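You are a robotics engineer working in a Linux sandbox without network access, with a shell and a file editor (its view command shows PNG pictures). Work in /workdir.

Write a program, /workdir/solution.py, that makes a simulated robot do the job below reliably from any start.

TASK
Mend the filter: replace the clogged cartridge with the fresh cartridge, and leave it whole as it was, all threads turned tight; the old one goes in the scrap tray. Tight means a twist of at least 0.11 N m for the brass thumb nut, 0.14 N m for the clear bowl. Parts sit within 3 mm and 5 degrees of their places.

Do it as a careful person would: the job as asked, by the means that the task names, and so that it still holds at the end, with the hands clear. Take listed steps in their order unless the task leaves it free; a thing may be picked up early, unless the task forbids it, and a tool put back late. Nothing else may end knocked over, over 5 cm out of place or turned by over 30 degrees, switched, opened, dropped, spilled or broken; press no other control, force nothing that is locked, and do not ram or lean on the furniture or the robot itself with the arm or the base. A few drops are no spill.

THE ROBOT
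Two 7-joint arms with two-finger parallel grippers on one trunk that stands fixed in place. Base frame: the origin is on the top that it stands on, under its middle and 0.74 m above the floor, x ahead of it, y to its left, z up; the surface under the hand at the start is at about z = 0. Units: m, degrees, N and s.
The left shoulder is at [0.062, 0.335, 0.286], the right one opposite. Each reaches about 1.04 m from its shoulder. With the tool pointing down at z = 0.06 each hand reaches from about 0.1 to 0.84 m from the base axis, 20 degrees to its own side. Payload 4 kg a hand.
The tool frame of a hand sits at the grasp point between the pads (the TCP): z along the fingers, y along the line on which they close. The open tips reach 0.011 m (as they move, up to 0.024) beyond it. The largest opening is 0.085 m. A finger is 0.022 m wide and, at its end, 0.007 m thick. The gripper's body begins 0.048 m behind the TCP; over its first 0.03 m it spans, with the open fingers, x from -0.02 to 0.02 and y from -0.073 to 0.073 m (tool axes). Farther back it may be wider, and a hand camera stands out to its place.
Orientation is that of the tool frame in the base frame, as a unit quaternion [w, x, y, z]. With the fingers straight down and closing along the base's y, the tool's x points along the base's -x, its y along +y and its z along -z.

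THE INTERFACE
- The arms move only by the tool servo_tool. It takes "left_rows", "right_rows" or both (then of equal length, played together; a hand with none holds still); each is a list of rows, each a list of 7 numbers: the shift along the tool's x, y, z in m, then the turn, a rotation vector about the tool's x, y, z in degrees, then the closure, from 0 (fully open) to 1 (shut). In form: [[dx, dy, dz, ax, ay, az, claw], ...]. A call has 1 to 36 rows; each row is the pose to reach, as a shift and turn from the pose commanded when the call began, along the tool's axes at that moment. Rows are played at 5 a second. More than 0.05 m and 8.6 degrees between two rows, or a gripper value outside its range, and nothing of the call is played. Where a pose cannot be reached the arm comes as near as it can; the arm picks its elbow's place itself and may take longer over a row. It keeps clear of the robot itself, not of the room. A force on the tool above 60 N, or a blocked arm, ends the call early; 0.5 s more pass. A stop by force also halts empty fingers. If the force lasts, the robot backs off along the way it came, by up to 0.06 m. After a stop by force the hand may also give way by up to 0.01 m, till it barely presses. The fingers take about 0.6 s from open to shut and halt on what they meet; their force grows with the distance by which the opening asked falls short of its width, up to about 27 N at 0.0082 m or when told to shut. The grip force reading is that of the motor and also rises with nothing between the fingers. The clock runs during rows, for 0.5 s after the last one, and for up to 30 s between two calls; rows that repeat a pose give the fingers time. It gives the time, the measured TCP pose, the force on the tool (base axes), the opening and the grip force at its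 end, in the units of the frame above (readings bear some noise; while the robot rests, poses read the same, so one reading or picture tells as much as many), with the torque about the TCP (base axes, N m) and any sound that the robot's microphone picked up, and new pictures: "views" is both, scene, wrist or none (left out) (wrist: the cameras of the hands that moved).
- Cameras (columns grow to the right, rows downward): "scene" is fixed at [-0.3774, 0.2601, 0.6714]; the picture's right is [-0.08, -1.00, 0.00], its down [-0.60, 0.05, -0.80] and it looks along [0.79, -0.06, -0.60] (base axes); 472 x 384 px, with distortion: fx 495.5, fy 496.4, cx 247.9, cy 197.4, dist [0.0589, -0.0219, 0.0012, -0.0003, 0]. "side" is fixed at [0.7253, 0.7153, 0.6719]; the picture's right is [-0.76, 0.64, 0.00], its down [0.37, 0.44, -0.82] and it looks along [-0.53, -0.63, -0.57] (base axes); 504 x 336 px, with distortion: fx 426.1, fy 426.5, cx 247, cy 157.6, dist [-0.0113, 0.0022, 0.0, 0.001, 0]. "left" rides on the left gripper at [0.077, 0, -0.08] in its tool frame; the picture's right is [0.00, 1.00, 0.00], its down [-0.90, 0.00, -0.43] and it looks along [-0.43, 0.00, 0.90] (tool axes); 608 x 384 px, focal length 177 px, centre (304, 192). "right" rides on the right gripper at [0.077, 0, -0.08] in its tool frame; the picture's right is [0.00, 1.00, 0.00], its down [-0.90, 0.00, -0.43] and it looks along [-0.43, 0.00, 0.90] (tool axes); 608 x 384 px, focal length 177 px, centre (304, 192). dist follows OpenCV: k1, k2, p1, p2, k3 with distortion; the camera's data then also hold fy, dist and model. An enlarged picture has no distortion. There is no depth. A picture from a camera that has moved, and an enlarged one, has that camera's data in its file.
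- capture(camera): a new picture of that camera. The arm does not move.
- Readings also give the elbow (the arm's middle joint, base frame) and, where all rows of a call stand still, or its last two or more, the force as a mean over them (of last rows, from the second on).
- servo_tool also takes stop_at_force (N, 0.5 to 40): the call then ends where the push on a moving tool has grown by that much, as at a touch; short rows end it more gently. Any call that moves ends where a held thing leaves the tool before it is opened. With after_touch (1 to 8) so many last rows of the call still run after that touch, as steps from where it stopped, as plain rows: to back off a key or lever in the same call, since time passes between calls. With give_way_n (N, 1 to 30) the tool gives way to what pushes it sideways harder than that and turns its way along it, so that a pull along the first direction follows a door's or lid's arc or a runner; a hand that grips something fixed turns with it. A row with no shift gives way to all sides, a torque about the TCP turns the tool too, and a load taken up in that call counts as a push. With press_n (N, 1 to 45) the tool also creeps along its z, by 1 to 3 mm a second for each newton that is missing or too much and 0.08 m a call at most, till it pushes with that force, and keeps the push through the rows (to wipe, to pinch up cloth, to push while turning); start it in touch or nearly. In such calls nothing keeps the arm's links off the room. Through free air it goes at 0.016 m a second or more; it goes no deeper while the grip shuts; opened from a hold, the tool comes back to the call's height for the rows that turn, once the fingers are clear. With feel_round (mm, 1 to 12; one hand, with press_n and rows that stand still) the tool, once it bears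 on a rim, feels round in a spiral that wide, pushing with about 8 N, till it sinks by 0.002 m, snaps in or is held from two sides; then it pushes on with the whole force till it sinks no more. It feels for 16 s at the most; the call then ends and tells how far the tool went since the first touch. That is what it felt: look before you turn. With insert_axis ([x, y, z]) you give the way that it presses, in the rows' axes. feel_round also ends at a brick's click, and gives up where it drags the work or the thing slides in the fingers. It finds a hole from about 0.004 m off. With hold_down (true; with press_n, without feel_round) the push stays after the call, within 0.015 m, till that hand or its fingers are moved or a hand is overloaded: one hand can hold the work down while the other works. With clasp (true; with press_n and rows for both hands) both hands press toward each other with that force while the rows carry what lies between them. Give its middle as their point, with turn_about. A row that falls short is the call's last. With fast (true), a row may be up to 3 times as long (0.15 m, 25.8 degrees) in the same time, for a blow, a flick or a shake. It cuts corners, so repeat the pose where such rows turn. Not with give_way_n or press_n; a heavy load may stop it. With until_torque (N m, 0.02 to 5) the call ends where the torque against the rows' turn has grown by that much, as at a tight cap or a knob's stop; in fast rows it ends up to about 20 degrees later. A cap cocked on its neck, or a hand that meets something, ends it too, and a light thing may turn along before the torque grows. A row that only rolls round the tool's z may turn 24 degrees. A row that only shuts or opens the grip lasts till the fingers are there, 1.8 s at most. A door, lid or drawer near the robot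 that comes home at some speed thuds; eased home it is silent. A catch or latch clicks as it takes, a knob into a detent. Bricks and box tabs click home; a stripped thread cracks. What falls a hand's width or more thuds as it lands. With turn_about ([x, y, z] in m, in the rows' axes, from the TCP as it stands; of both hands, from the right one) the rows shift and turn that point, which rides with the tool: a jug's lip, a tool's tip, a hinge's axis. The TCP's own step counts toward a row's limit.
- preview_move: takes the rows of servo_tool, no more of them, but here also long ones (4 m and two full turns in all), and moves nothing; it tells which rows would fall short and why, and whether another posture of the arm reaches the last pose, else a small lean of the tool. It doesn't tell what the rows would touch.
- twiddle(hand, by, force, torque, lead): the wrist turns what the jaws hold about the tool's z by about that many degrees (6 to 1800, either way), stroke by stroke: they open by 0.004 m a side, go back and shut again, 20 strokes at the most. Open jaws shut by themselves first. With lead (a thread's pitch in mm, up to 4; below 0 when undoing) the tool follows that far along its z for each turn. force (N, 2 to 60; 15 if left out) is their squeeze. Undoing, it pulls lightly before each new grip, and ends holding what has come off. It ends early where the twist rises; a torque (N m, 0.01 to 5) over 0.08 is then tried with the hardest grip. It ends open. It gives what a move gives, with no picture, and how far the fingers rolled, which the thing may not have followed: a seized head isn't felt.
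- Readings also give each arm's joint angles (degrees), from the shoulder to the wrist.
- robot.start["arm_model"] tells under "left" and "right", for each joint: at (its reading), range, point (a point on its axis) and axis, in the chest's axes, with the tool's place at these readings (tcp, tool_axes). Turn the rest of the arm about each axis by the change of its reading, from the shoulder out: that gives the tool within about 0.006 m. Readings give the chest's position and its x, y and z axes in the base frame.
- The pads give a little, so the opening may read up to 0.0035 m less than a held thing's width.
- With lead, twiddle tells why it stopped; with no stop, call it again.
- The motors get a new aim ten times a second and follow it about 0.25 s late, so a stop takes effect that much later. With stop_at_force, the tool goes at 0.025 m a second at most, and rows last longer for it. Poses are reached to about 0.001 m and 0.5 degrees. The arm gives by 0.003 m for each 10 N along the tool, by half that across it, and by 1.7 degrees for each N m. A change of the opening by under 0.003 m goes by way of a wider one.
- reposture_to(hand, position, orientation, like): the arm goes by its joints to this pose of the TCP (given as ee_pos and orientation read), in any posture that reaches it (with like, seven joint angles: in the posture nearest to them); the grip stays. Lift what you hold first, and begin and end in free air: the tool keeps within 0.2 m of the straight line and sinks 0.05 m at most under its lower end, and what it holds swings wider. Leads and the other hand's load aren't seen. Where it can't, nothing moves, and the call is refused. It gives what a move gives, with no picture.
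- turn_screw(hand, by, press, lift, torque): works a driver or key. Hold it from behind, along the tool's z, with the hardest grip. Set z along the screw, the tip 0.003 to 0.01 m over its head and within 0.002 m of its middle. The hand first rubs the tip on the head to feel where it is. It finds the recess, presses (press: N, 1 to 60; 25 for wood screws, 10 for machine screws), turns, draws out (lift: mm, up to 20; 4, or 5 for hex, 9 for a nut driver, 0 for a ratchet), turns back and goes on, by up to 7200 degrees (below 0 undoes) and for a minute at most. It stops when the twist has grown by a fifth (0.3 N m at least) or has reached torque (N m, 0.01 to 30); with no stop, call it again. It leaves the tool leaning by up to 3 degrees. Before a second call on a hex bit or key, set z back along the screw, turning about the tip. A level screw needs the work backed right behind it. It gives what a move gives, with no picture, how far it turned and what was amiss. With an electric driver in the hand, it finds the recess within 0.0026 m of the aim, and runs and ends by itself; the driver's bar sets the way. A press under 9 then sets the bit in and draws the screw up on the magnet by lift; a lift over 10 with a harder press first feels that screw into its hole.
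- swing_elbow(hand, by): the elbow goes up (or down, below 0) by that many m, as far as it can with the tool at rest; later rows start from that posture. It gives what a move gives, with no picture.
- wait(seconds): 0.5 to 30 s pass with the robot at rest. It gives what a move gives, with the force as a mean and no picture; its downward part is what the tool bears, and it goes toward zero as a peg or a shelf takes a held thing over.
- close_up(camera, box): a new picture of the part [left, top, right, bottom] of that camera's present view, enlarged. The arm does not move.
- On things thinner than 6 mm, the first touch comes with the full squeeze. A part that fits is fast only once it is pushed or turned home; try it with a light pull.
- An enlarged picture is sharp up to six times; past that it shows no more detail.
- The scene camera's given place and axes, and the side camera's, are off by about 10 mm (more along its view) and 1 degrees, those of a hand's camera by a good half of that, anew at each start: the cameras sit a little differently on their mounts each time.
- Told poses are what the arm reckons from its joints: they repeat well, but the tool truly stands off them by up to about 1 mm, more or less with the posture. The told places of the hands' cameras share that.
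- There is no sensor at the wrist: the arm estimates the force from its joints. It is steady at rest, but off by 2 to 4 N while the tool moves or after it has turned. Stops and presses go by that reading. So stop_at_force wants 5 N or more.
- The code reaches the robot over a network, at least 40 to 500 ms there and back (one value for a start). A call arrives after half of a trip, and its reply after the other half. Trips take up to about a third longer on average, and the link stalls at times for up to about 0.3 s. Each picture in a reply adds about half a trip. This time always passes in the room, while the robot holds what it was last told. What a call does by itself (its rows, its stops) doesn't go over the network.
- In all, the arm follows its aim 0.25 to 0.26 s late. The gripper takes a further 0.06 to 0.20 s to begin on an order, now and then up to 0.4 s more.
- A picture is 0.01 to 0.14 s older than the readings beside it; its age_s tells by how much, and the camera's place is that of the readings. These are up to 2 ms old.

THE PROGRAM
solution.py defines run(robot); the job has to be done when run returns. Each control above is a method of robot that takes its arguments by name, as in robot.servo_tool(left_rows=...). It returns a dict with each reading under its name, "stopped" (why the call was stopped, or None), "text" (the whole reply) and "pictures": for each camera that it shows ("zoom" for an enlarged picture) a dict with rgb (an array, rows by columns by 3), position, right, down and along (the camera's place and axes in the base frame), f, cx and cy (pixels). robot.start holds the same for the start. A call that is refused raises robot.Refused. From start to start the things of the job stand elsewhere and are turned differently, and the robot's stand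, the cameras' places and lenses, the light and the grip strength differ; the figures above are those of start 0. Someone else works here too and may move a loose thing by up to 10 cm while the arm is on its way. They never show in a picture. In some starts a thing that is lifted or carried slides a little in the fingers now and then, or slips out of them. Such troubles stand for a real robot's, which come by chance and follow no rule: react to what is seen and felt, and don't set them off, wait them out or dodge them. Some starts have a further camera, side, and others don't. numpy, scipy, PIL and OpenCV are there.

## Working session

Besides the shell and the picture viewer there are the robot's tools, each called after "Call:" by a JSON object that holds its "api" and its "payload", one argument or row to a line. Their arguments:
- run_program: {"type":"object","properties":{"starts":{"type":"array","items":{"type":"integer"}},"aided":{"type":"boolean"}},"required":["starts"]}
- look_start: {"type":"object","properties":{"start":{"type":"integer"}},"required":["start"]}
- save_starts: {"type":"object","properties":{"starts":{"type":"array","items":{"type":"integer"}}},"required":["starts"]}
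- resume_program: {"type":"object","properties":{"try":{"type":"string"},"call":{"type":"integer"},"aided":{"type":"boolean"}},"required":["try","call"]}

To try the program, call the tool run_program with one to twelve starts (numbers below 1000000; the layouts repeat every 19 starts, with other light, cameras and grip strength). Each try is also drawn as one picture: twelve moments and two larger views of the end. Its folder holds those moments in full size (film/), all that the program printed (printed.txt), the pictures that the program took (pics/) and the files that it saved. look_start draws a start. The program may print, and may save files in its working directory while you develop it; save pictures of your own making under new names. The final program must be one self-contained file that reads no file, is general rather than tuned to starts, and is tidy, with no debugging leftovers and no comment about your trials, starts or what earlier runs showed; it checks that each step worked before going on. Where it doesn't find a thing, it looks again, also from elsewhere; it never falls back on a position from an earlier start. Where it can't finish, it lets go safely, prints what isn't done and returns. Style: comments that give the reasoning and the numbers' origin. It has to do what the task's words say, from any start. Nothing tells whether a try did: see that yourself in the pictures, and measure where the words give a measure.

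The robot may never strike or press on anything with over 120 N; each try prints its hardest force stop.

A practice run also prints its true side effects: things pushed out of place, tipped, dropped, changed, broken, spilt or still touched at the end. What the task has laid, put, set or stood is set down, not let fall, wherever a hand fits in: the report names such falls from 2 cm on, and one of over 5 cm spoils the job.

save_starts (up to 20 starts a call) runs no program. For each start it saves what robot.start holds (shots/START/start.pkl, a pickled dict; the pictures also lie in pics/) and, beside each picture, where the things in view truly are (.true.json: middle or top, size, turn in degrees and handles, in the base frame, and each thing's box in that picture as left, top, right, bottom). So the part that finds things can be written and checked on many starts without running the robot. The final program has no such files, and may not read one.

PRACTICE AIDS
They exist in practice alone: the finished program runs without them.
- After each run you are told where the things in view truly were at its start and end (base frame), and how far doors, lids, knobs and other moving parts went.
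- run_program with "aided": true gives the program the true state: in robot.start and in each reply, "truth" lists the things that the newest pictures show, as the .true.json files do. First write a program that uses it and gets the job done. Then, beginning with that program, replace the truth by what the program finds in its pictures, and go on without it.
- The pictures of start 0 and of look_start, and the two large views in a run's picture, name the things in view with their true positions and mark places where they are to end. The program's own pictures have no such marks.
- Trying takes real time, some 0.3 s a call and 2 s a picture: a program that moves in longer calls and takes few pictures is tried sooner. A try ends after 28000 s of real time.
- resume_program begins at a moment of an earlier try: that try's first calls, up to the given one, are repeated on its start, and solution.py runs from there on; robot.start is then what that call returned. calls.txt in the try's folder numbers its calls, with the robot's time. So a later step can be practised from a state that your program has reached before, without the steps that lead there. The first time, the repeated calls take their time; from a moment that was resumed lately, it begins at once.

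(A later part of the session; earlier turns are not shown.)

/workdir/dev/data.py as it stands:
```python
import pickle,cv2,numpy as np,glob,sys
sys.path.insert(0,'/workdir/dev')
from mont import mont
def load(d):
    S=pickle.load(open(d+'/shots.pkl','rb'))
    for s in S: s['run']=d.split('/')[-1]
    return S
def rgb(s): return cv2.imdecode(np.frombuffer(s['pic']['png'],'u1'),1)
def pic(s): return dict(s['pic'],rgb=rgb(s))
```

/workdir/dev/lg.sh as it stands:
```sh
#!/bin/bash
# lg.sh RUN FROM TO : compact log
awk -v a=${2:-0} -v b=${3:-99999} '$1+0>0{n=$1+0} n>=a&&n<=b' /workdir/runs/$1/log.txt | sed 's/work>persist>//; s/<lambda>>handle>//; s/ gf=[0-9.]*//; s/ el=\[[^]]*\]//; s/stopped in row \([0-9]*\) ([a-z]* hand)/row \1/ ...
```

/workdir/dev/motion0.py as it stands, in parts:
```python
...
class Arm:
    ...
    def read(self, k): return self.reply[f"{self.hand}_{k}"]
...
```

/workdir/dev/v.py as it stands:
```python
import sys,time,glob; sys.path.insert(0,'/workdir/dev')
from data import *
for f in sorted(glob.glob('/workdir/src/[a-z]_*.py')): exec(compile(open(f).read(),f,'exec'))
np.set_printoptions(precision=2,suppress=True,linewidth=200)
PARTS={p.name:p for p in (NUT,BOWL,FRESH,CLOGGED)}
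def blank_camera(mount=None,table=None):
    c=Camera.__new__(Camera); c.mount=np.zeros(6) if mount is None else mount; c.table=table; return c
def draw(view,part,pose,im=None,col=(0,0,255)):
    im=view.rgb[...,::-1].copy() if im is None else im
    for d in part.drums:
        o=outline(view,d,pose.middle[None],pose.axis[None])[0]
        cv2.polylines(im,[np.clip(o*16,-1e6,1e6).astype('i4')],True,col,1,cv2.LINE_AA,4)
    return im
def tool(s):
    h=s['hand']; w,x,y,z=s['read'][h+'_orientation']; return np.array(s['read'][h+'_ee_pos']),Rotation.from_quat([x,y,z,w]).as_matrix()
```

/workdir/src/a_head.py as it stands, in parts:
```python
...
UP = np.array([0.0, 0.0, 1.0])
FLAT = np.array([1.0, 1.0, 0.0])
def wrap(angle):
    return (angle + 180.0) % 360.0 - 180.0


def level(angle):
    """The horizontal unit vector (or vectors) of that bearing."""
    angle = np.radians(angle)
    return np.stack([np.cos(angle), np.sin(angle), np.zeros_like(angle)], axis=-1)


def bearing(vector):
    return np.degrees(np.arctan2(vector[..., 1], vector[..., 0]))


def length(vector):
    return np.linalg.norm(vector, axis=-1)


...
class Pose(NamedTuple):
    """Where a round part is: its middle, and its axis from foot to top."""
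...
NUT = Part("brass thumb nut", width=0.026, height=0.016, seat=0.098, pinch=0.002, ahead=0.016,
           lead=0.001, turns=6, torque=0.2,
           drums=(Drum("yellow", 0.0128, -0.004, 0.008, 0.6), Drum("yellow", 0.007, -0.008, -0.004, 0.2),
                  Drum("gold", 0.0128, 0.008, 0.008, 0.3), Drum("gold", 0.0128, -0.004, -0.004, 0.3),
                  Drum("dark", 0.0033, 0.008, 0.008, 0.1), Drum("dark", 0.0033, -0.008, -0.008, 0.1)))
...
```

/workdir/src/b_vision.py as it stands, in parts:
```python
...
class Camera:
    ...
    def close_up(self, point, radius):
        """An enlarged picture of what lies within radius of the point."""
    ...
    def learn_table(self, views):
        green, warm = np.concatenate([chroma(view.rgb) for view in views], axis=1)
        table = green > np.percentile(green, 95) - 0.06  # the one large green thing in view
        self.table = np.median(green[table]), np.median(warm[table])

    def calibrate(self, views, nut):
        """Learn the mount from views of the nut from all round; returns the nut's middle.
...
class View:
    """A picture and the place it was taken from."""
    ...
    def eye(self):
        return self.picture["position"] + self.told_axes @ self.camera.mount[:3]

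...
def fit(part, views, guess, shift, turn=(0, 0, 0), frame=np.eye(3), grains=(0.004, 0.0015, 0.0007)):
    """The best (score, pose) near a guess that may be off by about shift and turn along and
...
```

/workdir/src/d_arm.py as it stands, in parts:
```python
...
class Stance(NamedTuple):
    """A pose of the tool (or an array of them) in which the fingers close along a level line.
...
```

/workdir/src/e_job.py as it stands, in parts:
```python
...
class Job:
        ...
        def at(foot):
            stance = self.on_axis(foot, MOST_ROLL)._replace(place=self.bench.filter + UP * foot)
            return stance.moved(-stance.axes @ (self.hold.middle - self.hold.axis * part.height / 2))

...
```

```bash
cd /workdir; cat > dev/t_ik.py <<'E'
from v import *
import re,ast
def fk(m,q):
    R=np.eye(3); t=np.zeros(3); P=[];A=[]
    for p,a,d in zip(np.array(m['point']),np.array(m['axis']),np.radians(q-np.array(m['at']))):
        P.append(R@p+t); A.append(R@a); r=Rotation.from_rotvec(a*d).as_matrix(); t=t+R@(p-r@p); R=R@r
    c=np.array([0,0,.2856])
    return np.array(P)+c,np.array(A),R@m['tcp']+t+c,R@np.array(m['tool_axes']).T
def step(m,q,p,R,lam,w,its=3):
    for _ in range(its):
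        P,A,t,T=fk(m,q); J=np.vstack([np.cross(A,t-P).T,w*A.T]); e=np.hstack([p-t,w*Rotation.from_matrix(R@T.T).as_rotvec()])
        q=q+np.degrees(J.T@np.linalg.solve(J@J.T+lam**2*np.eye(6),e))
    return q
for s in (4,9):
    st=pickle.load(open(f'shots/{s}/start.pkl','rb')); hand='left' if s==9 else 'right'; m=st['arm_model'][hand]; prev=None; k=0
    for l in list(open(f'runs/014_start{s}/log.txt'))[3:]:
        g=re.search(r' q=(\[.*?\])',l)
        if not g: continue
        q=np.array(ast.literal_eval(g[1]),float); _,_,t,T=fk(m,q)
        if prev is not None and 'swing' not in l and 'twiddle' not in l and np.abs(q-prev).max()>25:
            _,_,t0,T0=fk(m,prev); sh=np.array([.06,.33 if s==9 else -.33,0])
            def pol(t,T):
                h=bearing(T[:,1])+90; az=bearing(t-sh); return [length((t-sh)*FLAT),az,t[2],wrap(h-az),np.degrees(np.arctan2(T[:,2]@level(h),-T[2,2]))]
            if 'spin' in l:
                k+=1
                if k>4: prev=q; continue
            p=prev.copy()
            for r,az,z,ro,pi in np.linspace(pol(t0,T0),pol(t,T),30)[1:]:
                S=Stance(sh+r*level(az)+z*UP,az+ro,pi); p=step(m,p,S.place,S.axes,.01,.3)
            print(s,l.split()[0],l.split()[1][-28:],prev.astype(int),q.astype(int),np.round(p-q).astype(int),'elbow err %.0f'%(1000*length(fk(m,p)[0][3]-fk(m,q)[0][3])))
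        prev=q
E
python3 dev/t_ik.py | cut -c1-170
```

```text
4 6 work>persist>survey>move [ 38  19 -16  72  -2  97 130] [56 16 -8 75 -5 82 44] [1 0 2 0 0 0 0] elbow err 3
4 8 work>persist>survey>move [56 16 -8 75 -5 82 44] [ 67   8   9  85   7  81 -55] [-2  0 -3  0  1  0  0] elbow err 2
4 10 work>persist>survey>move [ 67   8   9  85   7  81 -55] [  78   10   12   83    5   95 -138] [1 0 2 0 0 0 0] elbow err 2
4 20 work>persist>survey>move [  75   27   10  101   -6   52 -129] [ 58  22 -12 110   6  48 -50] [ 0  0  0  0  1  0 -1] elbow err 2
4 26 work>persist>survey>move [ 58  20 -13  91   5  69 -49] [ 46  31 -32 100  20  55  27] [0 0 0 0 0 0 0] elbow err 0
4 32 work>persist>survey>move [ 43  21 -36 107  15  57  28] [ 31  30 -58  87  25  78 112] [-1  0 -1  0  1  0  0] elbow err 4
4 38 crew>over_filter>travel>move [ 35  37 -52 100  33  60 104] [ 54  28 -20 101  11  53   1] [1 0 1 0 0 0 0] elbow err 3
4 42 <lambda>>handle>unscrew>spin [ 56  27 -17 100   9  54  -8] [113  44  76 102 -46  71 -91] [-33 -18 -59  -2  36 -17 -34] elbow err 191
4 48 <lambda>>handle>unscrew>spin [108  46  65 106 -48  61 -90] [ 27  57 -75 103  60  70  83] [ 37 -25  69   1 -55 -26  47] elbow err 251
4 50 >>handle>unscrew>regrip>spin [ 27  57 -75 103  59  70  83] [109  47  67 106 -49  62 -89] [-47 -15 -76  -2  56 -17 -52] elbow err 238
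4 53 <lambda>>handle>unscrew>spin [109  47  67 106 -49  62 -89] [ 28  53 -70 103  55  66  87] [ 37 -22  66   1 -52 -21  46] elbow err 230
4 61 handle>put_aside>travel>move [ 27  55 -73 102  56  69  85] [ 47  46 -52  93  40  61  10] [-1  1 -1  0  1  1 -1] elbow err 5
4 62 handle>put_aside>travel>move [ 47  46 -52  93  40  61  10] [ 58  44 -41  89  32  59 -28] [0 0 0 0 0 0 0] elbow err 1
4 120 handle>put_aside>travel>move [ 26  57 -79 101  58  75  83] [ 43  54 -51  84  44  64 -10] [0 0 0 0 0 0 0] elbow err 2
4 121 handle>put_aside>travel>move [ 43  54 -51  84  44  64 -10] [ 49  54 -42  77  38  63 -36] [-1  0 -1  0  1  0  0] elbow err 5
4 140 ndle>put_in_tray>travel>move [ 37  43 -49 104  41  52 -26] [ 44  66 -50  48  45  81  24] [ 0  0 -1  0  1  0 -1] elbow err 1
4 155 >>handle>pick_up>travel>move [ 47  66 -50  35  44  90  32] [ 12  65 -80  99  41  59  59] [ 1 -1  2 -1 -2  0  1] elbow err 8
4 162 >>handle>pick_up>travel>move [ 14  65 -74 101  38  55  66] [ -24  -14 -163  140   48   43 -137] [ 156   28  145    0 -177  -94  167] elbow err 65
4 184 handle>put_aside>travel>move [ -16  -43 -144  141   27   19 -140] [ -54  -34 -136  133   20   33 -123] [-1  1 -2  0  2  0 -3] elbow err 7
4 193 >>handle>pick_up>travel>move [ -68  -32 -161  131   36   39 -147] [-64 -38 -91 132 -48  58  62] [ -80   26 -110    2   55  -24  -66] elbow err 263
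4 204 ower_onto_filter>travel>move [-108  -27 -157  138  -34   19   41] [ -97  -26 -152  112  -17   45  116] [-18   2 -24   0  15  -1 -15] elbow err 56
4 205 ower_onto_filter>travel>move [ -97  -26 -152  112  -17   45  116] [ -96  -28 -153  100  -15   56  152] [ -7   1 -10   0   5  -1  -5] elbow err 24
4 215 home>over_filter>travel>move [ -98  -30 -155  102  -15   52  153] [ -79  -38 -123  101  -37   61   46] [0 0 0 0 0 0 0] elbow err 2
4 229 ower_onto_filter>travel>move [ -99  -54 -154   79  -27   53   21] [ -95  -35 -151   94  -20   56  115] [-16   2 -25   0  17  -3 -14] elbow err 66
4 230 ower_onto_filter>travel>move [ -95  -35 -151   94  -20   56  115] [ -98  -29 -155  101  -15   53  152] [-3  1 -5  0  3  0 -3] elbow err 11
4 279 home>over_filter>travel>move [ -92  -34 -145  103  -24   51  136] [ -74  -40 -114  100  -40   67   40] [0 0 0 0 0 0 0] elbow err 1
4 295 ower_onto_filter>travel>move [ -84  -46 -151   92  -27   49   23] [ -91  -29 -150   95  -16   61  116] [-14   3 -21   1  11  -3 -10] elbow err 51
4 296 ower_onto_filter>travel>move [ -91  -29 -150   95  -16   61  116] [ -96  -27 -153   98  -14   58  151] [-3  1 -5  0  3  0 -2] elbow err 11
4 329 withdraw>rise>move [ -89  -36 -141  104  -29   50  166] [ -84  -22 -134   79  -16   85  153] [0 0 0 0 0 0 0] elbow err 3
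9 6 work>persist>survey>move [ 34  19 -22  72  -1  96 129] [ 53  17 -12  74  -3  82  42] [1 0 1 0 0 0 0] elbow err 2
9 8 work>persist>survey>move [ 53  17 -12  74  -3  82  42] [ 60   8   0  85   9  81 -57] [2 0 2 0 0 0 0] elbow err 2
9 10 work>persist>survey>move [ 60   8   0  85   9  81 -57] [  74   10    8   83    5   95 -139] [-2  0 -3  0  1  0 -1] elbow err 3
9 17 work>persist>survey>move [  71   24    8   78   -3   79 -128] [  75   27    6  100   -4   52 -131] [0 0 0 0 0 1 0] elbow err 2
9 20 work>persist>survey>move [  75   27    6  100   -4   52 -131] [ 66  30 -17  98  10  54 -60] [-1  0 -1  0  0  0  0] elbow err 2
9 26 work>persist>survey>move [ 58  22 -18  90   7  70 -52] [ 46  32 -37  99  22  56  24] [ 0  0 -1  0  1  0 -1] elbow err 2
9 32 work>persist>survey>move [ 39  31 -38  92  21  64  34] [ 31  33 -66  86  31  80 107] [ 1  0  1  0 -1  0  1] elbow err 5
9 38 crew>over_filter>travel>move [ 35  41 -59  99  39  64 100] [ 53  30 -26  99  15  54  -2] [ 0  0 -1  0  1  0 -1] elbow err 1
9 42 <lambda>>handle>unscrew>spin [ 64  27 -11  99   6  54  -6] [ 29  56 -83  97  57  80  85] [ 13 -21  37   0 -28 -20  24] elbow err 165
9 48 <lambda>>handle>unscrew>spin [ 30  60 -78 102  62  74  81] [107  42  58 105 -42  57 -96] [-47  -9 -73  -2  53 -11 -49] elbow err 215
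9 50 >>handle>unscrew>regrip>spin [107  42  58 105 -42  57 -96] [ 31  54 -70 102  56  67  86] [ 29 -21  55   1 -44 -22  38] elbow err 204
9 55 <lambda>>handle>unscrew>spin [ 32  54 -70 101  56  67  87] [110  46  64 104 -47  61 -92] [-41 -13 -66  -2  49 -15 -44] elbow err 209
9 62 handle>put_aside>travel>move [109  43  61 104 -43  60 -95] [ 95  44  37  84 -28  61 -29] [0 0 0 0 0 0 0] elbow err 1
9 63 handle>put_aside>travel>move [ 95  44  37  84 -28  61 -29] [ 85  50  18  65 -16  67  33] [ 0  0 -1  0  1 -1 -1] elbow err 2
9 70 crew>over_filter>travel>move [ 85  50  17  64 -14  68  31] [ 89  28  26 100 -14  56  14] [0 0 0 0 0 0 0] elbow err 0
9 118 handle>put_aside>travel>move [110  42  62 103 -42  62 -96] [102  37  30 103 -24  46 -13] [ 0  0  1  0 -1  0  1] elbow err 1
9 135 ndle>put_in_tray>travel>move [ 89  35  28 104 -22  46   0] [ 75  20  36 130 -18  44   7] [ 0  0  1  0 -1  0  1] elbow err 1
9 147 >>handle>pick_up>travel>move [ 76  13  39 127 -12  54   2] [ 76  54  23  57 -19  73  14] [0 0 0 0 0 0 0] elbow err 1
9 156 ower_onto_filter>travel>move [ 76  59  22  61 -22  64  16] [ 94  44  43  89 -34  60 -55] [ 1  1  2 -1 -1  2  0] elbow err 7
9 157 ower_onto_filter>travel>move [ 94  44  43  89 -34  60 -55] [ 110   38   62  100  -36   66 -101] [ 1  0  0  1  0 -1  0] elbow err 4
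9 165 home>over_filter>travel>move [  83   29   18  101  -11   51 -125] [ 60  30 -16 100  10  51 -18] [1 0 1 0 0 0 0] elbow err 2
9 178 ndle>find>circle>travel>move [ 69  29 -25  92  13  62  -8] [ 68  32 -16  58   9  91 -21] [-1  0 -1  0  0  0  0] elbow err 3
9 181 ndle>find>circle>travel>move [ 68  32 -16  58   9  91 -21] [ 82  32 -31  61  16  91  11] [0 0 0 0 0 0 0] elbow err 0
9 184 ndle>find>circle>travel>move [ 82  32 -31  61  16  91  11] [ 63  -6 -17 106  -2  80 -50] [1 0 1 0 0 0 0] elbow err 1
9 187 d>inspect>circle>travel>move [ 63  -6 -17 106  -2  80 -50] [ 74  49 -16  26  13 106 -21] [-1  0 -2  0  1  0  0] elbow err 4
9 191 d>inspect>circle>travel>move [ 74  49 -16  26  13 106 -21] [ 70   6 -16  94   2  79 -57] [ 1  1  0 -1  1  1 -1] elbow err 4
9 195 d>inspect>circle>travel>move [ 70   6 -16  94   2  79 -57] [ 80  31 -34  64  16  90  10] [1 0 1 0 0 0 0] elbow err 4
9 200 >>handle>pick_up>travel>move [ 80  31 -34  64  16  90  10] [ 84  29 -15  92  16  52 -41] [-1  0 -2  0  1  0 -1] elbow err 4
9 216 ndle>find>circle>travel>move [ 81  22 -12 104  20  42 -45] [ 68  36 -16  52   9  93 -20] [1 0 1 0 0 0 0] elbow err 3
9 219 ndle>find>circle>travel>move [ 68  36 -16  52   9  93 -20] [ 83  35 -30  56  17  93  14] [0 0 0 0 0 0 0] elbow err 1
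9 222 ndle>find>circle>travel>move [ 83  35 -30  56  17  93  14] [ 65  -2 -15 103  -1  80 -50] [0 0 1 0 0 0 0] elbow err 2
9 225 d>inspect>circle>travel>move [ 65  -2 -15 103  -1  80 -50] [ 77  44 -19  36  13 101 -28] [ 1  0  1  0 -1  0  0] elbow err 3
9 228 d>inspect>circle>travel>move [ 77  44 -19  36  13 101 -28] [ 55   7 -44  95   5  80  51] [0 0 0 0 0 0 0] elbow err 0
9 232 d>inspect>circle>travel>move [ 55   7 -44  95   5  80  51] [ 50   8 -23  92   3  80 -43] [ 1  0  0  0  1  0 -1] elbow err 2
9 235 >>handle>pick_up>travel>move [ 50   8 -23  92   3  80 -43] [ 64  38 -16 103 -24  33 -92] [-2  1 -3  0  3  0 -3] elbow err 9
9 246 handle>put_aside>travel>move [ 68  48 -17 102 -26  24 -90] [  79   32   14   97    1   57 -120] [ 3  0  4  1 -2 -1  2] elbow err 12
9 251 ndle>find>circle>travel>move [  82   30   23   95   10   70 -125] [ 40  33 -12  83   7  66   7] [1 0 1 0 0 0 0] elbow err 2
9 255 ndle>find>circle>travel>move [ 40  28 -12  65   6  88   9] [ 22  -5  -4 105   0  80   4] [1 0 1 0 0 0 0] elbow err 1
9 258 ndle>find>circle>travel>move [ 22  -5  -4 105   0  80   4] [ 50   3 -34  98   2  80 -24] [ 0  0  1  0 -1  0  1] elbow err 1
9 261 d>inspect>circle>travel>move [ 50   3 -34  98   2  80 -24] [ 40  32 -23  60  12  90   0] [-1  0 -2  0  1  0 -1] elbow err 5
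9 264 d>inspect>circle>travel>move [ 40  32 -23  60  12  90   0] [ 19  -5 -15 105  -1  80  -4] [0 0 0 0 0 0 0] elbow err 0
9 267 d>inspect>circle>travel>move [ 19  -5 -15 105  -1  80  -4] [ 52  10 -42  92   7  80 -34] [0 0 0 0 0 0 0] elbow err 1
9 270 >>handle>pick_up>travel>move [ 52  10 -42  92   7  80 -34] [ 35  40 -40 101  32  56   2] [ 3 -2  5  0 -3 -2  3] elbow err 17
9 278 handle>put_aside>travel>move [ 39  47 -33 105  38  45  -3] [ 16  18 -27 104   7  64 -28] [0 0 0 0 0 0 0] elbow err 1
9 279 handle>put_aside>travel>move [ 16  18 -27 104   7  64 -28] [  9  23  -8 130  -3  28 -73] [ 1  0  1  0 -1  1  1] elbow err 4
9 287 >>handle>pick_up>travel>move [  2  25 -12 129  -4  28 -69] [-26  36 -22 115 -14  50 -42] [ 0  0  0  0  0  0 -1] elbow err 2
9 295 handle>put_aside>travel>move [-22  45 -22 121 -16  35 -41] [  73   22   27  112   24   71 -133] [-16  -1 -21  -1   5   3  -7] elbow err 43
9 296 handle>put_aside>travel>move [  73   22   27  112   24   71 -133] [  75   57   25  106   22   66 -150] [ 0  0  1  0 -1  0  2] elbow err 2
9 304 >>handle>pick_up>travel>move [  77   62   23   99   18   70 -150] [ 14  22   5 131 -15  28 -77] [ -8   0 -10   0   8  -1  -9] elbow err 23
9 305 >>handle>pick_up>travel>move [ 14  22   5 131 -15  28 -77] [-26  30 -11 126 -32  43 -36] [ 2  0  2  0 -1  1  0] elbow err 6
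9 317 handle>put_aside>travel>move [-24  42 -17 130 -42  26 -30] [  82   29   42  111   18   70 -129] [-10  -3 -14   0   5   2  -7] elbow err 39
9 318 handle>put_aside>travel>move [  82   29   42  111   18   70 -129] [  81   60   36  107   14   63 -140] [0 0 1 0 0 0 1] elbow err 2
9 327 >>handle>pick_up>travel>move [  82   65   33  100   10   67 -142] [ -3  22 -28 128  19  34 -49] [ 9 -2 12  0 -9 -2  9] elbow err 26
9 335 ower_onto_filter>travel>move [  9  34 -14 133  29  16 -59] [ 25  18 -30 105  11  59 -98] [ 6 -1  7 -1 -3  1  3] elbow err 13
9 336 ower_onto_filter>travel>move [ 25  18 -30 105  11  59 -98] [  57   30  -20  100   13   52 -147] [-2  1 -2  0  1  1 -1] elbow err 7
9 390 >>handle>pick_up>travel>move [66 27 -7 99  4 54 -3] [73 50 -8 61  7 70 -1] [ 0  0  0  0 -1  0  1] elbow err 0
9 397 ower_onto_filter>travel>move [73 54 -8 67  8 59 -2] [ 83  33  16  87 -10  61 -79] [0 0 0 0 0 1 0] elbow err 2
9 398 ower_onto_filter>travel>move [ 83  33  16  87 -10  61 -79] [  91   27   29   98  -15   58 -121] [ 0  0  0 -1 -1  1  1] elbow err 3
9 430 withdraw>rise>move [ 61  33 -14 103  11  45 -17] [ 59  19 -18  78   6  84 -12] [0 0 1 0 0 0 0] elbow err 1
```

```bash
cd /workdir; Q=1 dev/lg.sh 013_start0 186 187;  Q=1 dev/lg.sh 013_start0 195 196; Q=1 dev/lg.sh 013_start0 249 250; echo; Q=1 W=200 dev/lg.sh 014_start9 174 345 | grep -v -E 'preview|close_up|picture|settle|circle>travel' | cut -c1-190
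```

```text
186 screw_on>lower_onto_filter 6 {'press_n': 8} t=326.4 p=[0.2224 0.0734 0.129] hd=-157 tilt=0.4 F=[-3.1 -0.4 1.8] o=0.0256 q=[44 35 -36 103 26 51 111] 
187 screw_on>spin 19 {'press_n': 5} t=334.1 p=[0.2228 0.0727 0.1274] hd=-67 tilt=0.3 F=[0.4 0.0 5.5] o=0.0256 q=[90 32 33 105 -22 50 -114] 
195 screw_on>regrip>grip>open_to 1 t=345.8 p=[0.223 0.0739 0.1288] hd=-157 tilt=0.2 F=[1.0 -0.6 -0.8] o=0.0256 q=[27 53 -73 102 55 69 86] 
196 screw_on>spin 12 t=350.0 p=[0.2227 0.073 0.1275] hd=-67 tilt=0.3 F=[5.5 -3.5 3.6] o=0.0252 q=[110 45 69 106 -47 64 -90] 
249 screw_on>lower_onto_filter 6 {'press_n': 8} t=482.1 p=[0.2223 0.0736 0.1143] hd=-157 tilt=0.3 F=[-1.9 -1.6 6.9] o=0.0524 q=[36 41 -50 103 38 54 100] 
250 screw_on>spin 19 {'press_n': 5} t=489.8 p=[0.2227 0.0728 0.1117] hd=-67 tilt=0.1 F=[3.6 -0.5 3.3] o=0.0524 q=[84 32 23 106 -17 46 -119] 

 FIT confirm nut 0.00 at [ 0.0896 -0.1307 0.008 ] ax [0. 0. 1.] moved [-0.8 -0.3 0. ] ERR [-0.4 89.3 0. ] tilt 0
## screw the nut tight: it is no longer where it was
175 find>open_to 1 t=319.8 p=[0.0908 -0.1312 0.0566] hd=-90 tilt=0.5 F=[-0.3 1.3 1.0] o=0.0853 q=[74 41 -19 102 20 41 -14] 
176 find>rise>move 5 t=321.6 p=[0.0907 -0.1304 0.1997] hd=-90 tilt=0.3 F=[-0.2 -0.1 0.6] o=0.0853 q=[69 29 -25 92 13 62 -8] 
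 FIT inspect nut 0.70 at [ 0.0902 -0.2195 0.007 ] ax [0.03 0. 1. ] moved [ 0.2 0.5 -1. ] ERR [ 0.2 0.5 -1. ] tilt 0
 FIT inspect nut 0.65 at [ 0.0904 -0.2196 0.0109] ax [-0.03 -0. -1. ] moved [0.4 0.4 2.9] ERR [0.4 0.4 2.9] tilt 0
 FIT inspect nut 0.65 at [ 0.0904 -0.2196 0.011 ] ax [-0.04 -0. -1. ] moved [-2.1 0.4 -2. ] ERR [0.4 0.4 3. ] tilt 0
 FIT inspect nut 0.70 at [ 0.0902 -0.2195 0.0069] ax [ 0.04 -0.01 1. ] moved [ 2.7 0.5 -6.1] ERR [ 0.2 0.5 -1.1] tilt 0
 FIT inspect nut 0.65 at [ 0.0904 -0.2195 0.011 ] ax [-0.04 -0. -1. ] moved [-2.1 -2. -2. ] ERR [0.4 0.5 3. ] tilt 0
200 pick_up>travel>move 18 t=364.3 p=[0.0541 -0.1948 0.2003] hd=-65 tilt=11.8 F=[-0.8 0.3 0.3] o=0.0853 q=[84 29 -15 92 16 52 -41] 
201 pick_up>travel>move 5 t=366.0 p=[0.074 -0.1995 0.1044] hd=-49 tilt=14.5 F=[-1.4 0.4 1.5] o=0.0853 q=[92 36 -4 98 22 37 -62] 
202 pick_up>open_to 1 t=367.3 p=[0.0737 -0.1995 0.1049] hd=-49 tilt=14.7 F=[-0.6 -0.3 1.6] o=0.0439 q=[92 36 -4 98 22 37 -62] 
 FIT confirm nut 0.85 at [ 0.0895 -0.2192 0.0069] ax [ 0.04 -0.01 1. ] moved [-0.6 0.3 0. ] ERR [-0.5 0.8 -1.1] tilt 0
204 pick_up>creep>move 10 {'stop_at_force': 10} t=370.4 p=[0.0823 -0.2111 0.0569] hd=-49 tilt=15.0 F=[0.0 0.8 -0.8] o=0.0439 q=[92 42 -2 98 24 31 -64] 
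 FIT confirm nut 0.86 at [ 0.0896 -0.219 0.0069] ax [ 0.04 -0.01 1. ] moved [0. 0.2 0. ] ERR [-0.4 1. -1.1] tilt 0
206 pick_up>creep>move 6 {'stop_at_force': 10} t=372.8 p=[0.0868 -0.216 0.0284] hd=-48 tilt=15.4 F=[0.7 0.2 0.4] o=0.0443 q=[93 46 0 98 25 27 -66] 
210 pick_up>grip>open_to 1 t=377.0 p=[0.0867 -0.2163 0.0276] hd=-49 tilt=15.0 F=[1.3 0.4 0.6] o=0.0256 q=[92 46 -1 98 25 28 -65] 
## screw the nut tight: it needs a squarer grip
212 put_aside>travel>move 7 t=380.1 p=[0.1025 -0.1558 0.0883] hd=-60 tilt=16.9 F=[0.2 0.9 0.1] o=0.0 q=[87 33 -4 112 28 23 -55] row 7: the held thing left the tool; the commanded pose is now
## screw the nut tight: it slipped out of the fingers
213 find>open_to 1 t=381.6 p=[0.1024 -0.1558 0.0881] hd=-60 tilt=16.8 F=[0.4 0.7 -0.4] o=0.0853 q=[87 33 -4 112 28 23 -55] 
214 find>rise>move 4 t=383.0 p=[0.1028 -0.1545 0.2008] hd=-60 tilt=16.8 F=[0.3 -0.1 -0.2] o=0.0853 q=[81 22 -12 104 20 42 -45] 
 FIT inspect nut 0.75 at [ 0.0345 -0.2068 0.0064] ax [-0.01 -0. -1. ] moved [-0.5 0.7 -1.6] ERR [ 0.5 0.2 -1.6] tilt 180
 FIT inspect nut 0.68 at [ 0.0344 -0.2068 0.0025] ax [0.01 0. 1. ] moved [-0.6 -1.8 -5.5] ERR [ 0.4 0.2 -5.5] tilt 180
 FIT inspect nut 0.29 at [ 0.0352 -0.2107 0.0042] ax [-0.17 0.97 0.17] moved [ 0.2 -3.2 -8.8] ERR [ 1.2 -3.7 -3.8] tilt 180
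 FIT inspect nut 0.46 at [ 0.0355 -0.2058 0.0065] ax [-0.52 -0.5 -0.69] moved [ 0.5 -3.3 -6.5] ERR [ 1.5 1.2 -1.5] tilt 180
 FIT inspect nut 0.33 at [ 0.0373 -0.2071 0.0079] ax [-0.81 0.25 -0.53] moved [-0.2 0.4 -5.1] ERR [ 3.3 -0.1 -0.1] tilt 180
235 pick_up>travel>move 17 t=423.0 p=[0.0684 -0.1838 0.0989] hd=34 tilt=24.7 F=[0.2 0.5 -0.2] o=0.0853 q=[64 38 -16 103 -24 33 -92] 
236 pick_up>open_to 1 t=424.3 p=[0.0688 -0.1837 0.0992] hd=34 tilt=24.8 F=[0.3 0.1 -0.3] o=0.0439 q=[64 38 -17 103 -24 33 -91] 
 FIT confirm nut 0.79 at [ 0.0323 -0.2076 0.0064] ax [-0.01 -0. -1. ] moved [-2.1 -0.8 0. ] ERR [-1.7 -0.6 -1.6] tilt 180
238 pick_up>creep>move 10 {'stop_at_force': 10} t=427.5 p=[0.0486 -0.1968 0.0564] hd=34 tilt=25.1 F=[1.0 -1.1 0.4] o=0.0443 q=[66 44 -17 102 -25 27 -91] 
 FIT confirm nut 0.75 at [ 0.0322 -0.2074 0.0064] ax [-0.01 -0. -1. ] moved [-0.1 0.1 0. ] ERR [-1.8 -0.4 -1.6] tilt 180
240 pick_up>creep>move 7 {'stop_at_force': 10} t=430.1 p=[0.0369 -0.2038 0.028] hd=34 tilt=24.7 F=[-1.0 1.2 -0.2] o=0.0439 q=[68 48 -17 102 -26 23 -90] 
244 pick_up>grip>open_to 1 t=433.9 p=[0.0381 -0.2042 0.0286] hd=34 tilt=24.7 F=[-0.1 1.1 -0.6] o=0.0256 q=[68 48 -17 102 -26 24 -90] 
## screw the nut tight: it needs a squarer grip
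246 put_aside>travel>move 18 t=438.9 p=[0.2503 -0.0699 0.1469] hd=53 tilt=9.3 F=[-1.2 0.8 0.4] o=0.0256 q=[79 32 14 97 1 57 -120] 
247 put_aside>travel>move 18 t=441.1 p=[0.3048 0.0097 0.092] hd=61 tilt=23.9 F=[-2.0 1.2 -0.4] o=0.0 q=[81 40 22 101 8 55 -128] heard: thud | row 8: the held thing left the tool; the command
## screw the nut tight: it slipped out of the fingers
248 find>open_to 1 t=442.6 p=[0.3046 0.0095 0.0921] hd=61 tilt=23.9 F=[-1.9 1.3 -0.1] o=0.0853 q=[81 40 22 101 8 55 -128] 
249 find>rise>move 4 t=444.1 p=[0.3043 0.0098 0.2007] hd=61 tilt=23.6 F=[-1.6 2.4 0.0] o=0.0853 q=[82 30 23 95 10 70 -125] 
 FIT inspect nut 0.62 at [ 0.2794 -0.0312 0.0082] ax [ 0.02 0.01 -1. ] moved [-0.6 1.3 0.2] ERR [ 0.4 -0.2 0.2] tilt 180
 FIT inspect nut 0.59 at [ 0.2795 -0.0312 0.0045] ax [-0.02 -0.01 1. ] moved [-0.5 1.3 -3.5] ERR [ 0.5 -0.2 -3.5] tilt 180
 FIT inspect nut 0.31 at [ 0.2791 -0.03 0.0056] ax [-0. -0.89 0.46] moved [-0.9 0. -7.4] ERR [ 0.1 1. -2.4] tilt 180
 FIT inspect nut 0.63 at [ 0.2794 -0.0312 0.0082] ax [ 0.01 0.01 -1. ] moved [-0.6 1.3 -4.8] ERR [ 0.4 -0.2 0.2] tilt 180
 FIT inspect nut 0.62 at [ 0.2794 -0.0312 0.0081] ax [-0.01 0.01 -1. ] moved [-3.1 1.3 -4.9] ERR [ 0.4 -0.2 0.1] tilt 180
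270 pick_up>travel>move 13 t=479.4 p=[0.2809 -0.0384 0.1054] hd=-91 tilt=5.3 F=[0.2 1.6 -1.2] o=0.0853 q=[35 40 -40 101 32 56 2] 
271 pick_up>open_to 1 t=480.6 p=[0.2801 -0.038 0.1062] hd=-91 tilt=5.1 F=[-0.7 1.4 -0.5] o=0.0346 q=[36 40 -40 101 32 56 2] 
 FIT confirm nut 0.78 at [ 0.2786 -0.0314 0.0082] ax [ 0.01 0.01 -1. ] moved [-0.8 -0.2 0. ] ERR [-0.4 -0.4 0.2] tilt 180
273 pick_up>creep>move 10 {'stop_at_force': 10} t=483.7 p=[0.2775 -0.036 0.0565] hd=-92 tilt=5.1 F=[0.0 0.5 0.4] o=0.0346 q=[38 44 -36 104 36 49 -1] 
 FIT confirm nut 0.74 at [ 0.2785 -0.0314 0.0082] ax [ 0.01 0.01 -1. ] moved [-0.1 -0.1 0. ] ERR [-0.5 -0.4 0.2] tilt 180
275 pick_up>creep>move 7 {'stop_at_force': 10} t=486.2 p=[0.2786 -0.0326 0.0267] hd=-91 tilt=5.2 F=[-0.6 0.0 0.5] o=0.0346 q=[39 47 -33 105 38 45 -3] 
276 pick_up>grip>open_to 1 t=487.3 p=[0.2787 -0.033 0.0268] hd=-91 tilt=5.1 F=[-0.3 -0.3 0.9] o=0.0252 q=[39 47 -33 105 38 45 -3] 
## screw the nut tight: it needs a squarer grip
278 put_aside>travel>move 18 t=492.4 p=[0.3413 0.0994 0.2215] hd=-18 tilt=4.7 F=[0.8 0.1 -0.6] o=0.0252 q=[16 18 -27 104 7 64 -28] 
279 put_aside>travel>move 17 t=496.5 p=[0.345 0.2312 0.0862] hd=60 tilt=4.4 F=[-0.1 0.1 -0.5] o=0.0252 q=[9 23 -8 130 -3 28 -73] 
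 FIT check_hold nut 0.77 at [0.3453 0.2306 0.0626] ax [ 0.02 0.04 -1. ] moved [ 0.9 0.6 -5. ] ERR [0.3 0.6 0.6] tilt 178
 FIT check_hold nut 0.77 at [0.3452 0.2306 0.0626] ax [ 0.02 0.04 -1. ] moved [ 0.9 0.5 -5.1] ERR [0.2 0.6 0.6] tilt 178
281 put_aside>touch_down 9 {'stop_at_force': 10} t=499.6 p=[0.3463 0.2309 0.0437] hd=61 tilt=7.1 F=[0.1 -0.5 0.3] o=0.0252 q=[4 31 -11 131 -3 21 -71] 
282 put_aside>touch_down 13 {'stop_at_force': 6} t=502.1 p=[0.3458 0.2308 0.0323] hd=60 tilt=7.1 F=[-0.3 -0.6 0.8] o=0.0252 q=[4 33 -11 131 -3 18 -70] row 9: TOUCH
283 put_aside>let_go>release>open_to 1 t=503.2 p=[0.3458 0.2308 0.0323] hd=60 tilt=7.1 F=[-0.3 -0.5 0.3] o=0.0443 q=[4 33 -11 131 -3 18 -70] 
284 put_aside>let_go>move 4 t=504.6 p=[0.349 0.2367 0.0803] hd=60 tilt=7.1 F=[0.3 -0.5 -0.5] o=0.0443 q=[2 25 -12 129 -4 28 -69] 
 FIT confirm nut 0.88 at [0.3456 0.2292 0.008 ] ax [ 0. 0. -1.] moved [ 0.6 -0.3 0. ] ERR [0.6 0.2 0. ] tilt 180
287 pick_up>travel>move 4 t=507.1 p=[0.3699 0.2706 0.0978] hd=60 tilt=29.9 F=[0.2 -0.9 -1.6] o=0.0443 q=[-26 36 -22 115 -14 50 -42] 
288 pick_up>open_to 1 t=507.9 p=[0.3698 0.2705 0.0978] hd=60 tilt=30.0 F=[0.1 -1.1 -0.9] o=0.0443 q=[-26 36 -22 115 -14 51 -42] 
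 FIT confirm nut 0.85 at [0.3457 0.2288 0.008 ] ax [ 0. 0. -1.] moved [ 0.1 -0.3 0. ] ERR [ 0.7 -0.2 0. ] tilt 180
290 pick_up>creep>move 11 {'stop_at_force': 10} t=511.2 p=[0.3568 0.2486 0.0539] hd=60 tilt=30.0 F=[0.6 0.0 1.0] o=0.0443 q=[-24 41 -22 119 -16 40 -42] 
 FIT confirm nut 0.76 at [0.3452 0.2285 0.008 ] ax [ 0. 0. -1.] moved [-0.5 -0.4 0. ] ERR [ 0.2 -0.5 0. ] tilt 180
292 pick_up>creep>move 6 {'stop_at_force': 10} t=513.6 p=[0.3493 0.2353 0.0281] hd=60 tilt=30.0 F=[0.2 -0.4 0.2] o=0.0443 q=[-22 45 -22 121 -16 35 -41] 
293 pick_up>grip>open_to 1 t=514.8 p=[0.3493 0.2354 0.0282] hd=60 tilt=30.0 F=[0.1 -0.4 0.2] o=0.0252 q=[-22 45 -22 121 -16 35 -41] 
## screw the nut tight: it needs a squarer grip
295 put_aside>travel>move 18 t=520.2 p=[0.343 0.2157 0.2251] hd=75 tilt=38.5 F=[-1.1 2.5 -0.9] o=0.0252 q=[73 22 27 112 24 71 -133] 
296 put_aside>travel>move 14 t=523.8 p=[0.342 0.2107 0.08] hd=80 tilt=59.8 F=[-1.4 2.9 -0.8] o=0.0252 q=[75 57 25 106 22 66 -150] 
 FIT check_hold nut 0.57 at [0.3453 0.2302 0.0739] ax [ 0.17 0.98 -0.12] moved [-0.1 -0.4 1.9] ERR [-0.7 -0.8 1.9] tilt 90
 FIT check_hold nut 0.54 at [0.3457 0.2311 0.0715] ax [ 0.17 0.97 -0.16] moved [ 0.3 0.5 -0.4] ERR [-0.3 0.1 -0.5] tilt 90
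298 put_aside>touch_down 10 {'stop_at_force': 10} t=527.0 p=[0.3418 0.21 0.0336] hd=80 tilt=59.9 F=[-0.3 -0.3 0.0] o=0.0252 q=[74 63 24 105 20 63 -151] 
299 put_aside>touch_down 13 {'stop_at_force': 6} t=529.6 p=[0.3414 0.2097 0.0213] hd=80 tilt=60.0 F=[0.1 0.8 0.7] o=0.0252 q=[74 65 24 104 20 62 -152] row 9: TOUCH
300 put_aside>let_go>release>open_to 1 t=530.9 p=[0.3414 0.2097 0.0212] hd=80 tilt=60.0 F=[-0.1 1.0 -0.3] o=0.0443 q=[74 65 24 104 20 62 -152] 
301 put_aside>let_go>move 4 t=532.5 p=[0.3328 0.1684 0.0451] hd=80 tilt=60.0 F=[1.0 -0.3 0.9] o=0.0443 q=[77 62 23 99 18 70 -150] 
 FIT confirm nut 0.57 at [0.3451 0.2294 0.013 ] ax [0.17 0.98 0. ] moved [ 0.1 -0.2 0. ] ERR [0.1 0.4 0. ] tilt 90
304 pick_up>travel>move 18 t=538.0 p=[0.3527 0.249 0.0851] hd=80 tilt=4.8 F=[1.4 -1.3 -0.8] o=0.0443 q=[14 22 5 131 -15 28 -77] 
305 pick_up>travel>move 4 t=539.6 p=[0.3543 0.2786 0.0981] hd=80 tilt=30.1 F=[1.8 -3.0 -0.4] o=0.0443 q=[-26 30 -11 126 -32 43 -36] 
306 pick_up>open_to 1 t=540.5 p=[0.3538 0.2785 0.0983] hd=80 tilt=30.2 F=[1.7 -2.8 -0.6] o=0.0443 q=[-26 30 -11 126 -32 43 -36] 
 FIT confirm nut 0.53 at [0.3459 0.2295 0.013 ] ax [0.17 0.98 0. ] moved [0.8 0.2 0. ] ERR [0.9 0.5 0. ] tilt 90
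308 pick_up>creep>move 11 {'stop_at_force': 10} t=543.8 p=[0.3506 0.2535 0.0536] hd=80 tilt=30.2 F=[0.7 0.0 -0.3] o=0.0443 q=[-24 37 -14 129 -38 32 -32] 
 FIT confirm nut 0.53 at [0.346 0.2298 0.013 ] ax [0.17 0.98 0. ] moved [0.2 0.2 0. ] ERR [1. 0.8 0. ] tilt 90
310 pick_up>creep>move 6 {'stop_at_force': 10} t=546.0 p=[0.3477 0.2407 0.0284] hd=80 tilt=30.1 F=[-0.5 0.5 1.1] o=0.0443 q=[-24 42 -16 130 -42 26 -30] 
314 pick_up>grip>open_to 1 t=549.9 p=[0.3477 0.2402 0.0269] hd=80 tilt=30.1 F=[0.3 0.8 0.3] o=0.0252 q=[-24 42 -17 130 -42 26 -30] 
## screw the nut tight: it needs a squarer grip
317 put_aside>travel>move 18 t=555.3 p=[0.343 0.2202 0.2188] hd=80 tilt=42.5 F=[-0.5 2.2 -0.9] o=0.0252 q=[82 29 42 111 18 70 -129] 
318 put_aside>travel>move 14 t=558.9 p=[0.3428 0.217 0.0807] hd=80 tilt=60.0 F=[-1.2 2.3 0.6] o=0.0252 q=[81 60 36 107 14 63 -140] 
 FIT check_hold nut 0.67 at [0.3455 0.2316 0.071 ] ax [-0. -0.03 1. ] moved [0.4 0.8 0.8] ERR [0.5 0.6 1. ] tilt 0
 FIT check_hold nut 0.67 at [0.3455 0.2315 0.0711] ax [-0. -0.03 1. ] moved [0.4 0.8 0.9] ERR [0.5 0.5 1.1] tilt 0
320 put_aside>touch_down 10 {'stop_at_force': 10} t=562.3 p=[0.3425 0.2162 0.0333] hd=80 tilt=59.7 F=[0.2 0.5 -0.6] o=0.0252 q=[80 66 34 106 12 59 -142] 
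321 put_aside>touch_down 13 {'stop_at_force': 6} t=564.8 p=[0.3425 0.2165 0.0214] hd=80 tilt=59.9 F=[-0.4 -0.8 0.4] o=0.0252 q=[80 67 33 105 11 58 -142] row 9: TOUCH
322 put_aside>let_go>release>open_to 1 t=566.0 p=[0.3424 0.2165 0.0213] hd=80 tilt=59.9 F=[-0.7 -0.9 0.2] o=0.0443 q=[80 67 33 105 11 58 -142] 
323 put_aside>let_go>move 4 t=567.5 p=[0.3347 0.1756 0.0454] hd=80 tilt=59.8 F=[0.8 -0.4 -0.3] o=0.0443 q=[82 65 33 100 10 67 -142] 
 FIT confirm nut 0.86 at [0.3455 0.2313 0.008 ] ax [0. 0. 1.] moved [0.5 1.1 0. ] ERR [0.5 0.3 0. ] tilt 0
327 pick_up>travel>move 18 t=573.8 p=[0.3457 0.2309 0.1058] hd=10 tilt=0.4 F=[1.6 -2.2 -0.2] o=0.0443 q=[-3 22 -28 128 19 34 -49] 
328 pick_up>open_to 1 t=574.7 p=[0.3458 0.2309 0.1059] hd=10 tilt=0.3 F=[1.5 -1.8 -0.2] o=0.0443 q=[-3 22 -28 128 19 34 -49] 
 FIT confirm nut 0.89 at [0.3459 0.2305 0.008 ] ax [0. 0. 1.] moved [ 0.5 -0.8 0. ] ERR [ 0.9 -0.5 0. ] tilt 0
330 pick_up>creep>move 10 {'stop_at_force': 10} t=577.9 p=[0.3454 0.2311 0.0561] hd=10 tilt=0.4 F=[-0.7 0.2 0.7] o=0.0443 q=[3 29 -20 132 25 23 -55] 
 FIT confirm nut 0.88 at [0.346 0.2306 0.008 ] ax [0. 0. 1.] moved [0.1 0.1 0. ] ERR [ 1. -0.4 0. ] tilt 0
332 pick_up>creep>move 7 {'stop_at_force': 10} t=580.5 p=[0.3464 0.2303 0.0257] hd=10 tilt=0.2 F=[0.1 -0.1 -0.4] o=0.0443 q=[8 34 -14 133 29 16 -58] 
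334 pick_up>grip>open_to 1 t=582.6 p=[0.3463 0.2303 0.0259] hd=10 tilt=0.3 F=[0.1 0.1 -0.7] o=0.0259 q=[9 34 -14 133 29 16 -59] 
335 screw_on>lower_onto_filter>travel>move 18 t=587.0 p=[0.3155 0.0481 0.2152] hd=40 tilt=0.1 F=[-0.9 0.6 -1.0] o=0.0259 q=[25 18 -30 105 11 59 -98] 
336 screw_on>lower_onto_filter>travel>move 16 t=590.8 p=[0.2051 -0.0901 0.1468] hd=64 tilt=0.3 F=[-0.1 0.2 -0.2] o=0.0256 q=[57 30 -20 100 13 52 -147] 
 FIT check_hold nut 0.66 at [ 0.2053 -0.0906 0.1284] ax [-0.01 -0.02 1. ] moved [ 0.3 -0.3 -0.5] ERR [ 0.3 -0.6 -0.6] tilt 1
 FIT check_hold nut 0.66 at [ 0.2051 -0.0908 0.1281] ax [-0.01 -0.02 1. ] moved [ 0.1 -0.5 -0.8] ERR [ 0.1 -0.8 -0.9] tilt 1
340 screw_on>lower_onto_filter 9 {'stop_at_force': 8} t=595.4 p=[0.2047 -0.0896 0.1293] hd=64 tilt=0.3 F=[0.6 0.1 0.5] o=0.0252 q=[58 32 -19 102 13 49 -147] row 8: TOUCH
341 screw_on>lower_onto_filter 6 {'press_n': 8} t=597.3 p=[0.2047 -0.0896 0.1292] hd=64 tilt=0.3 F=[0.0 2.0 6.6] o=0.0252 q=[58 32 -19 102 13 49 -147] 
342 screw_on>spin 19 {'press_n': 5} t=605.0 p=[0.2043 -0.0898 0.1286] hd=155 tilt=0.3 F=[-0.9 -1.1 3.7] o=0.0252 q=[30 57 -77 101 58 73 84] 
343 screw_on 1 t=605.9 p=[0.2043 -0.0899 0.1285] hd=154 tilt=0.1 F=[0.1 -0.2 2.3] o=0.0252 q=[30 57 -77 101 58 74 84] 
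344 screw_on>comes_off 1 t=606.7 p=[0.2043 -0.0899 0.1286] hd=154 tilt=0.2 F=[-0.2 -1.5 -5.2] o=0.0252 q=[30 57 -77 101 58 74 84] 
345 screw_on>comes_off 1 t=607.6 p=[0.2043 -0.0899 0.1285] hd=154 tilt=0.2 F=[-0.5 0.8 1.3] o=0.0252 q=[30 57 -77 101 58 74 84] 
```

```bash
cd /workdir; cat > dev/scores.py <<'E'
import sys,re,glob,numpy as np,collections
D=collections.defaultdict(list)
for pat in sys.argv[1:]:
  for f in glob.glob(f'/workdir/runs/{pat}_*/log.txt'):
    for l in open(f):
        m=re.search(r'FIT (\S+) (.*?) (-?\d\.\d\d) at.*ERR \[(.*?)\]',l)
        if m and m[1] not in('inspect','calibrate'):
            e=np.array(m[4].split(),float); D[m[1],m[2]].append((float(m[3]),np.linalg.norm(e[:2]),e[2],f.split('/')[-2]))
for k,v in sorted(D.items()):
    ok=sorted(x for x in v if x[1]<8); bad=[x for x in v if x[1]>=8]
    print(k,len(ok),'scores low',[(x[0],x[3][-3:]) for x in ok[:3]],'med %.2f'%np.median([x[0] for x in ok]),'xy err med %.1f max %.1f'%(np.median([x[1] for x in ok]),max(x[1] for x in ok)),'z %.1f..%.1f'%(min(x[2] for x in ok),max(x[2] for x in ok)),'| absent',sorted(x[0] for x in bad)[-6:])
E
python3 dev/scores.py 013 014
cat > dev/rv.py <<'E'
from v import *
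def open_run(d):
    "shots, calibrated camera"
    S=load(d); c=blank_camera(); sv=[s for s in S if 'survey' in s['where']]
    V=[View(pic(s),c) for s in sv if not s['zoom']]; Z=[View(pic(s),c) for s in sv if s['zoom']][-8:]
    c.learn_table(V[:4]); nut=c.calibrate(Z,np.array(sv[-1]['truth'][NUT.name]['centre']))
    return S,c,V,nut
E
cat > dev/t_flip.py <<'E'
from rv import *
for d in sorted(glob.glob('runs/01[34]*')):
    S,c,_,_=open_run(d); out=[]
    import re
    L=open(d+'/log.txt').read()
    for s in S:
        m=re.search(r'\n%d \S+(confirm|check_hold)>close_up.*\n   FIT \S+ brass thumb nut (\S+) at \[(.*?)\] ax \[(.*?)\]'%s['n'],L)
        if not m or float(m[2])<.3: continue
        p=Pose(np.array(m[3].split(),float),np.array(m[4].split(),float)); p=Pose(p.middle,p.axis/length(p.axis)); v=View(pic(s),c)
        a=fit(NUT,[v],p,(.001,.001,.001))[0]; b=fit(NUT,[v],Pose(p.middle+.004*p.axis,-p.axis),(.001,.001,.001))[0]
        out.append('%s%s:%+.2f'%(m[1][1],s['truth'][NUT.name]['tilt'],a-b))
    print(d[-7:],*out)
E
python3 dev/t_flip.py
```

```text
('check_hold', 'brass thumb nut') 58 scores low [(0.54, 'rt9'), (0.57, 'rt9'), (0.59, 'rt7')] med 0.69 xy err med 0.7 max 1.9 z -1.5..1.9 | absent []
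('check_hold', 'clear bowl') 48 scores low [(0.29, 'rt6'), (0.31, 't10'), (0.43, 'rt8')] med 0.67 xy err med 1.7 max 8.0 z -20.7..4.2 | absent []
('check_hold', 'clogged cartridge') 26 scores low [(0.35, 'rt3'), (0.35, 't10'), (0.38, 'rt4')] med 0.53 xy err med 1.3 max 4.7 z -2.4..2.5 | absent []
('check_hold', 'fresh cartridge') 50 scores low [(0.34, 'rt3'), (0.47, 'rt0'), (0.47, 'rt1')] med 0.55 xy err med 1.8 max 6.6 z -2.4..3.8 | absent []
('check_home', 'brass thumb nut') 11 scores low [(0.78, 'rt3'), (0.79, 't10'), (0.79, 'rt0')] med 0.80 xy err med 0.5 max 1.8 z -1.8..0.6 | absent []
('check_home', 'fresh cartridge') 11 scores low [(0.35, 't10'), (0.36, 'rt9'), (0.36, 'rt3')] med 0.37 xy err med 0.7 max 1.3 z -1.7..0.8 | absent []
('confirm', 'brass thumb nut') 57 scores low [(0.53, 'rt9'), (0.53, 'rt9'), (0.55, 'rt3')] med 0.84 xy err med 0.8 max 1.8 z -1.6..0.2 | absent [0.0, 0.0]
('confirm', 'clear bowl') 42 scores low [(0.33, 't17'), (0.33, 't17'), (0.33, 't17')] med 0.44 xy err med 0.9 max 3.3 z -0.5..0.7 | absent [0.01]
('confirm', 'clogged cartridge') 26 scores low [(0.41, 'rt3'), (0.44, 'rt8'), (0.48, 'rt1')] med 0.52 xy err med 0.9 max 2.1 z 0.0..0.0 | absent []
('confirm', 'fresh cartridge') 37 scores low [(0.37, 'rt4'), (0.54, 'rt4'), (0.56, 'rt2')] med 0.75 xy err med 0.8 max 1.9 z 0.0..0.0 | absent [0.07]
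('survey', 'brass thumb nut') 13 scores low [(0.49, 'rt0'), (0.53, 'rt4'), (0.55, 'rt1')] med 0.59 xy err med 4.1 max 7.2 z 0.0..0.0 | absent [0.6]
_start0 h1:+0.03 o0:+0.08 o0:+0.07 o0:+0.07 h1:+0.09
_start2 h0:+0.02 o0:+0.05 o0:+0.08 o0:+0.09 o0:+0.05 h1:+0.06
_start1 h1:+0.05 o0:+0.07 o0:+0.04 o0:+0.05 h1:+0.09
start10 h0:+0.03 o0:+0.06 o0:+0.08 o0:+0.07 h1:+0.08
start11 h0:-0.00 o0:+0.07 o0:+0.03 o0:+0.05 h1:+0.08
start14 h0:+0.02 o0:+0.02 o0:+0.05 h1:+0.02 o0:+0.06
start17 h1:+0.03 o0:+0.03 o0:+0.07 o0:+0.09 h1:+0.04
_start3 h0:+0.01 o0:+0.04 o0:+0.03 o0:+0.05 o90:+0.03 o90:+0.00 h8:+0.02 o0:+0.06 o0:+0.05 o0:+0.06 h1:+0.09
_start4 h0:+0.00 o0:+0.08 o0:+0.03 o0:+0.05 h1:+0.09
_start5
_start6 h0:+0.02 o0:+0.04 o0:+0.07 o0:+0.07 h0:+0.07
_start7 h0:+0.00 o0:+0.08
_start8 h0:+0.02 o0:+0.05 o0:+0.03 o0:+0.05 h1:+0.06
_start9 h0:+0.08 o0:+0.09 o0:+0.07 o0:+0.01 o0:+0.04 o180:+0.14 o180:+0.18 o180:+0.08 o180:+0.11 h178:+0.06 o180:+0.10 o180:+0.15 o180:+0.12 h90:+0.11 o90:+0.07 o90:+0.02 o90:+0.00 h0:+0.04 o0:+0.10 o0:+0.06 o0:+0.07 h1:+0.04
```

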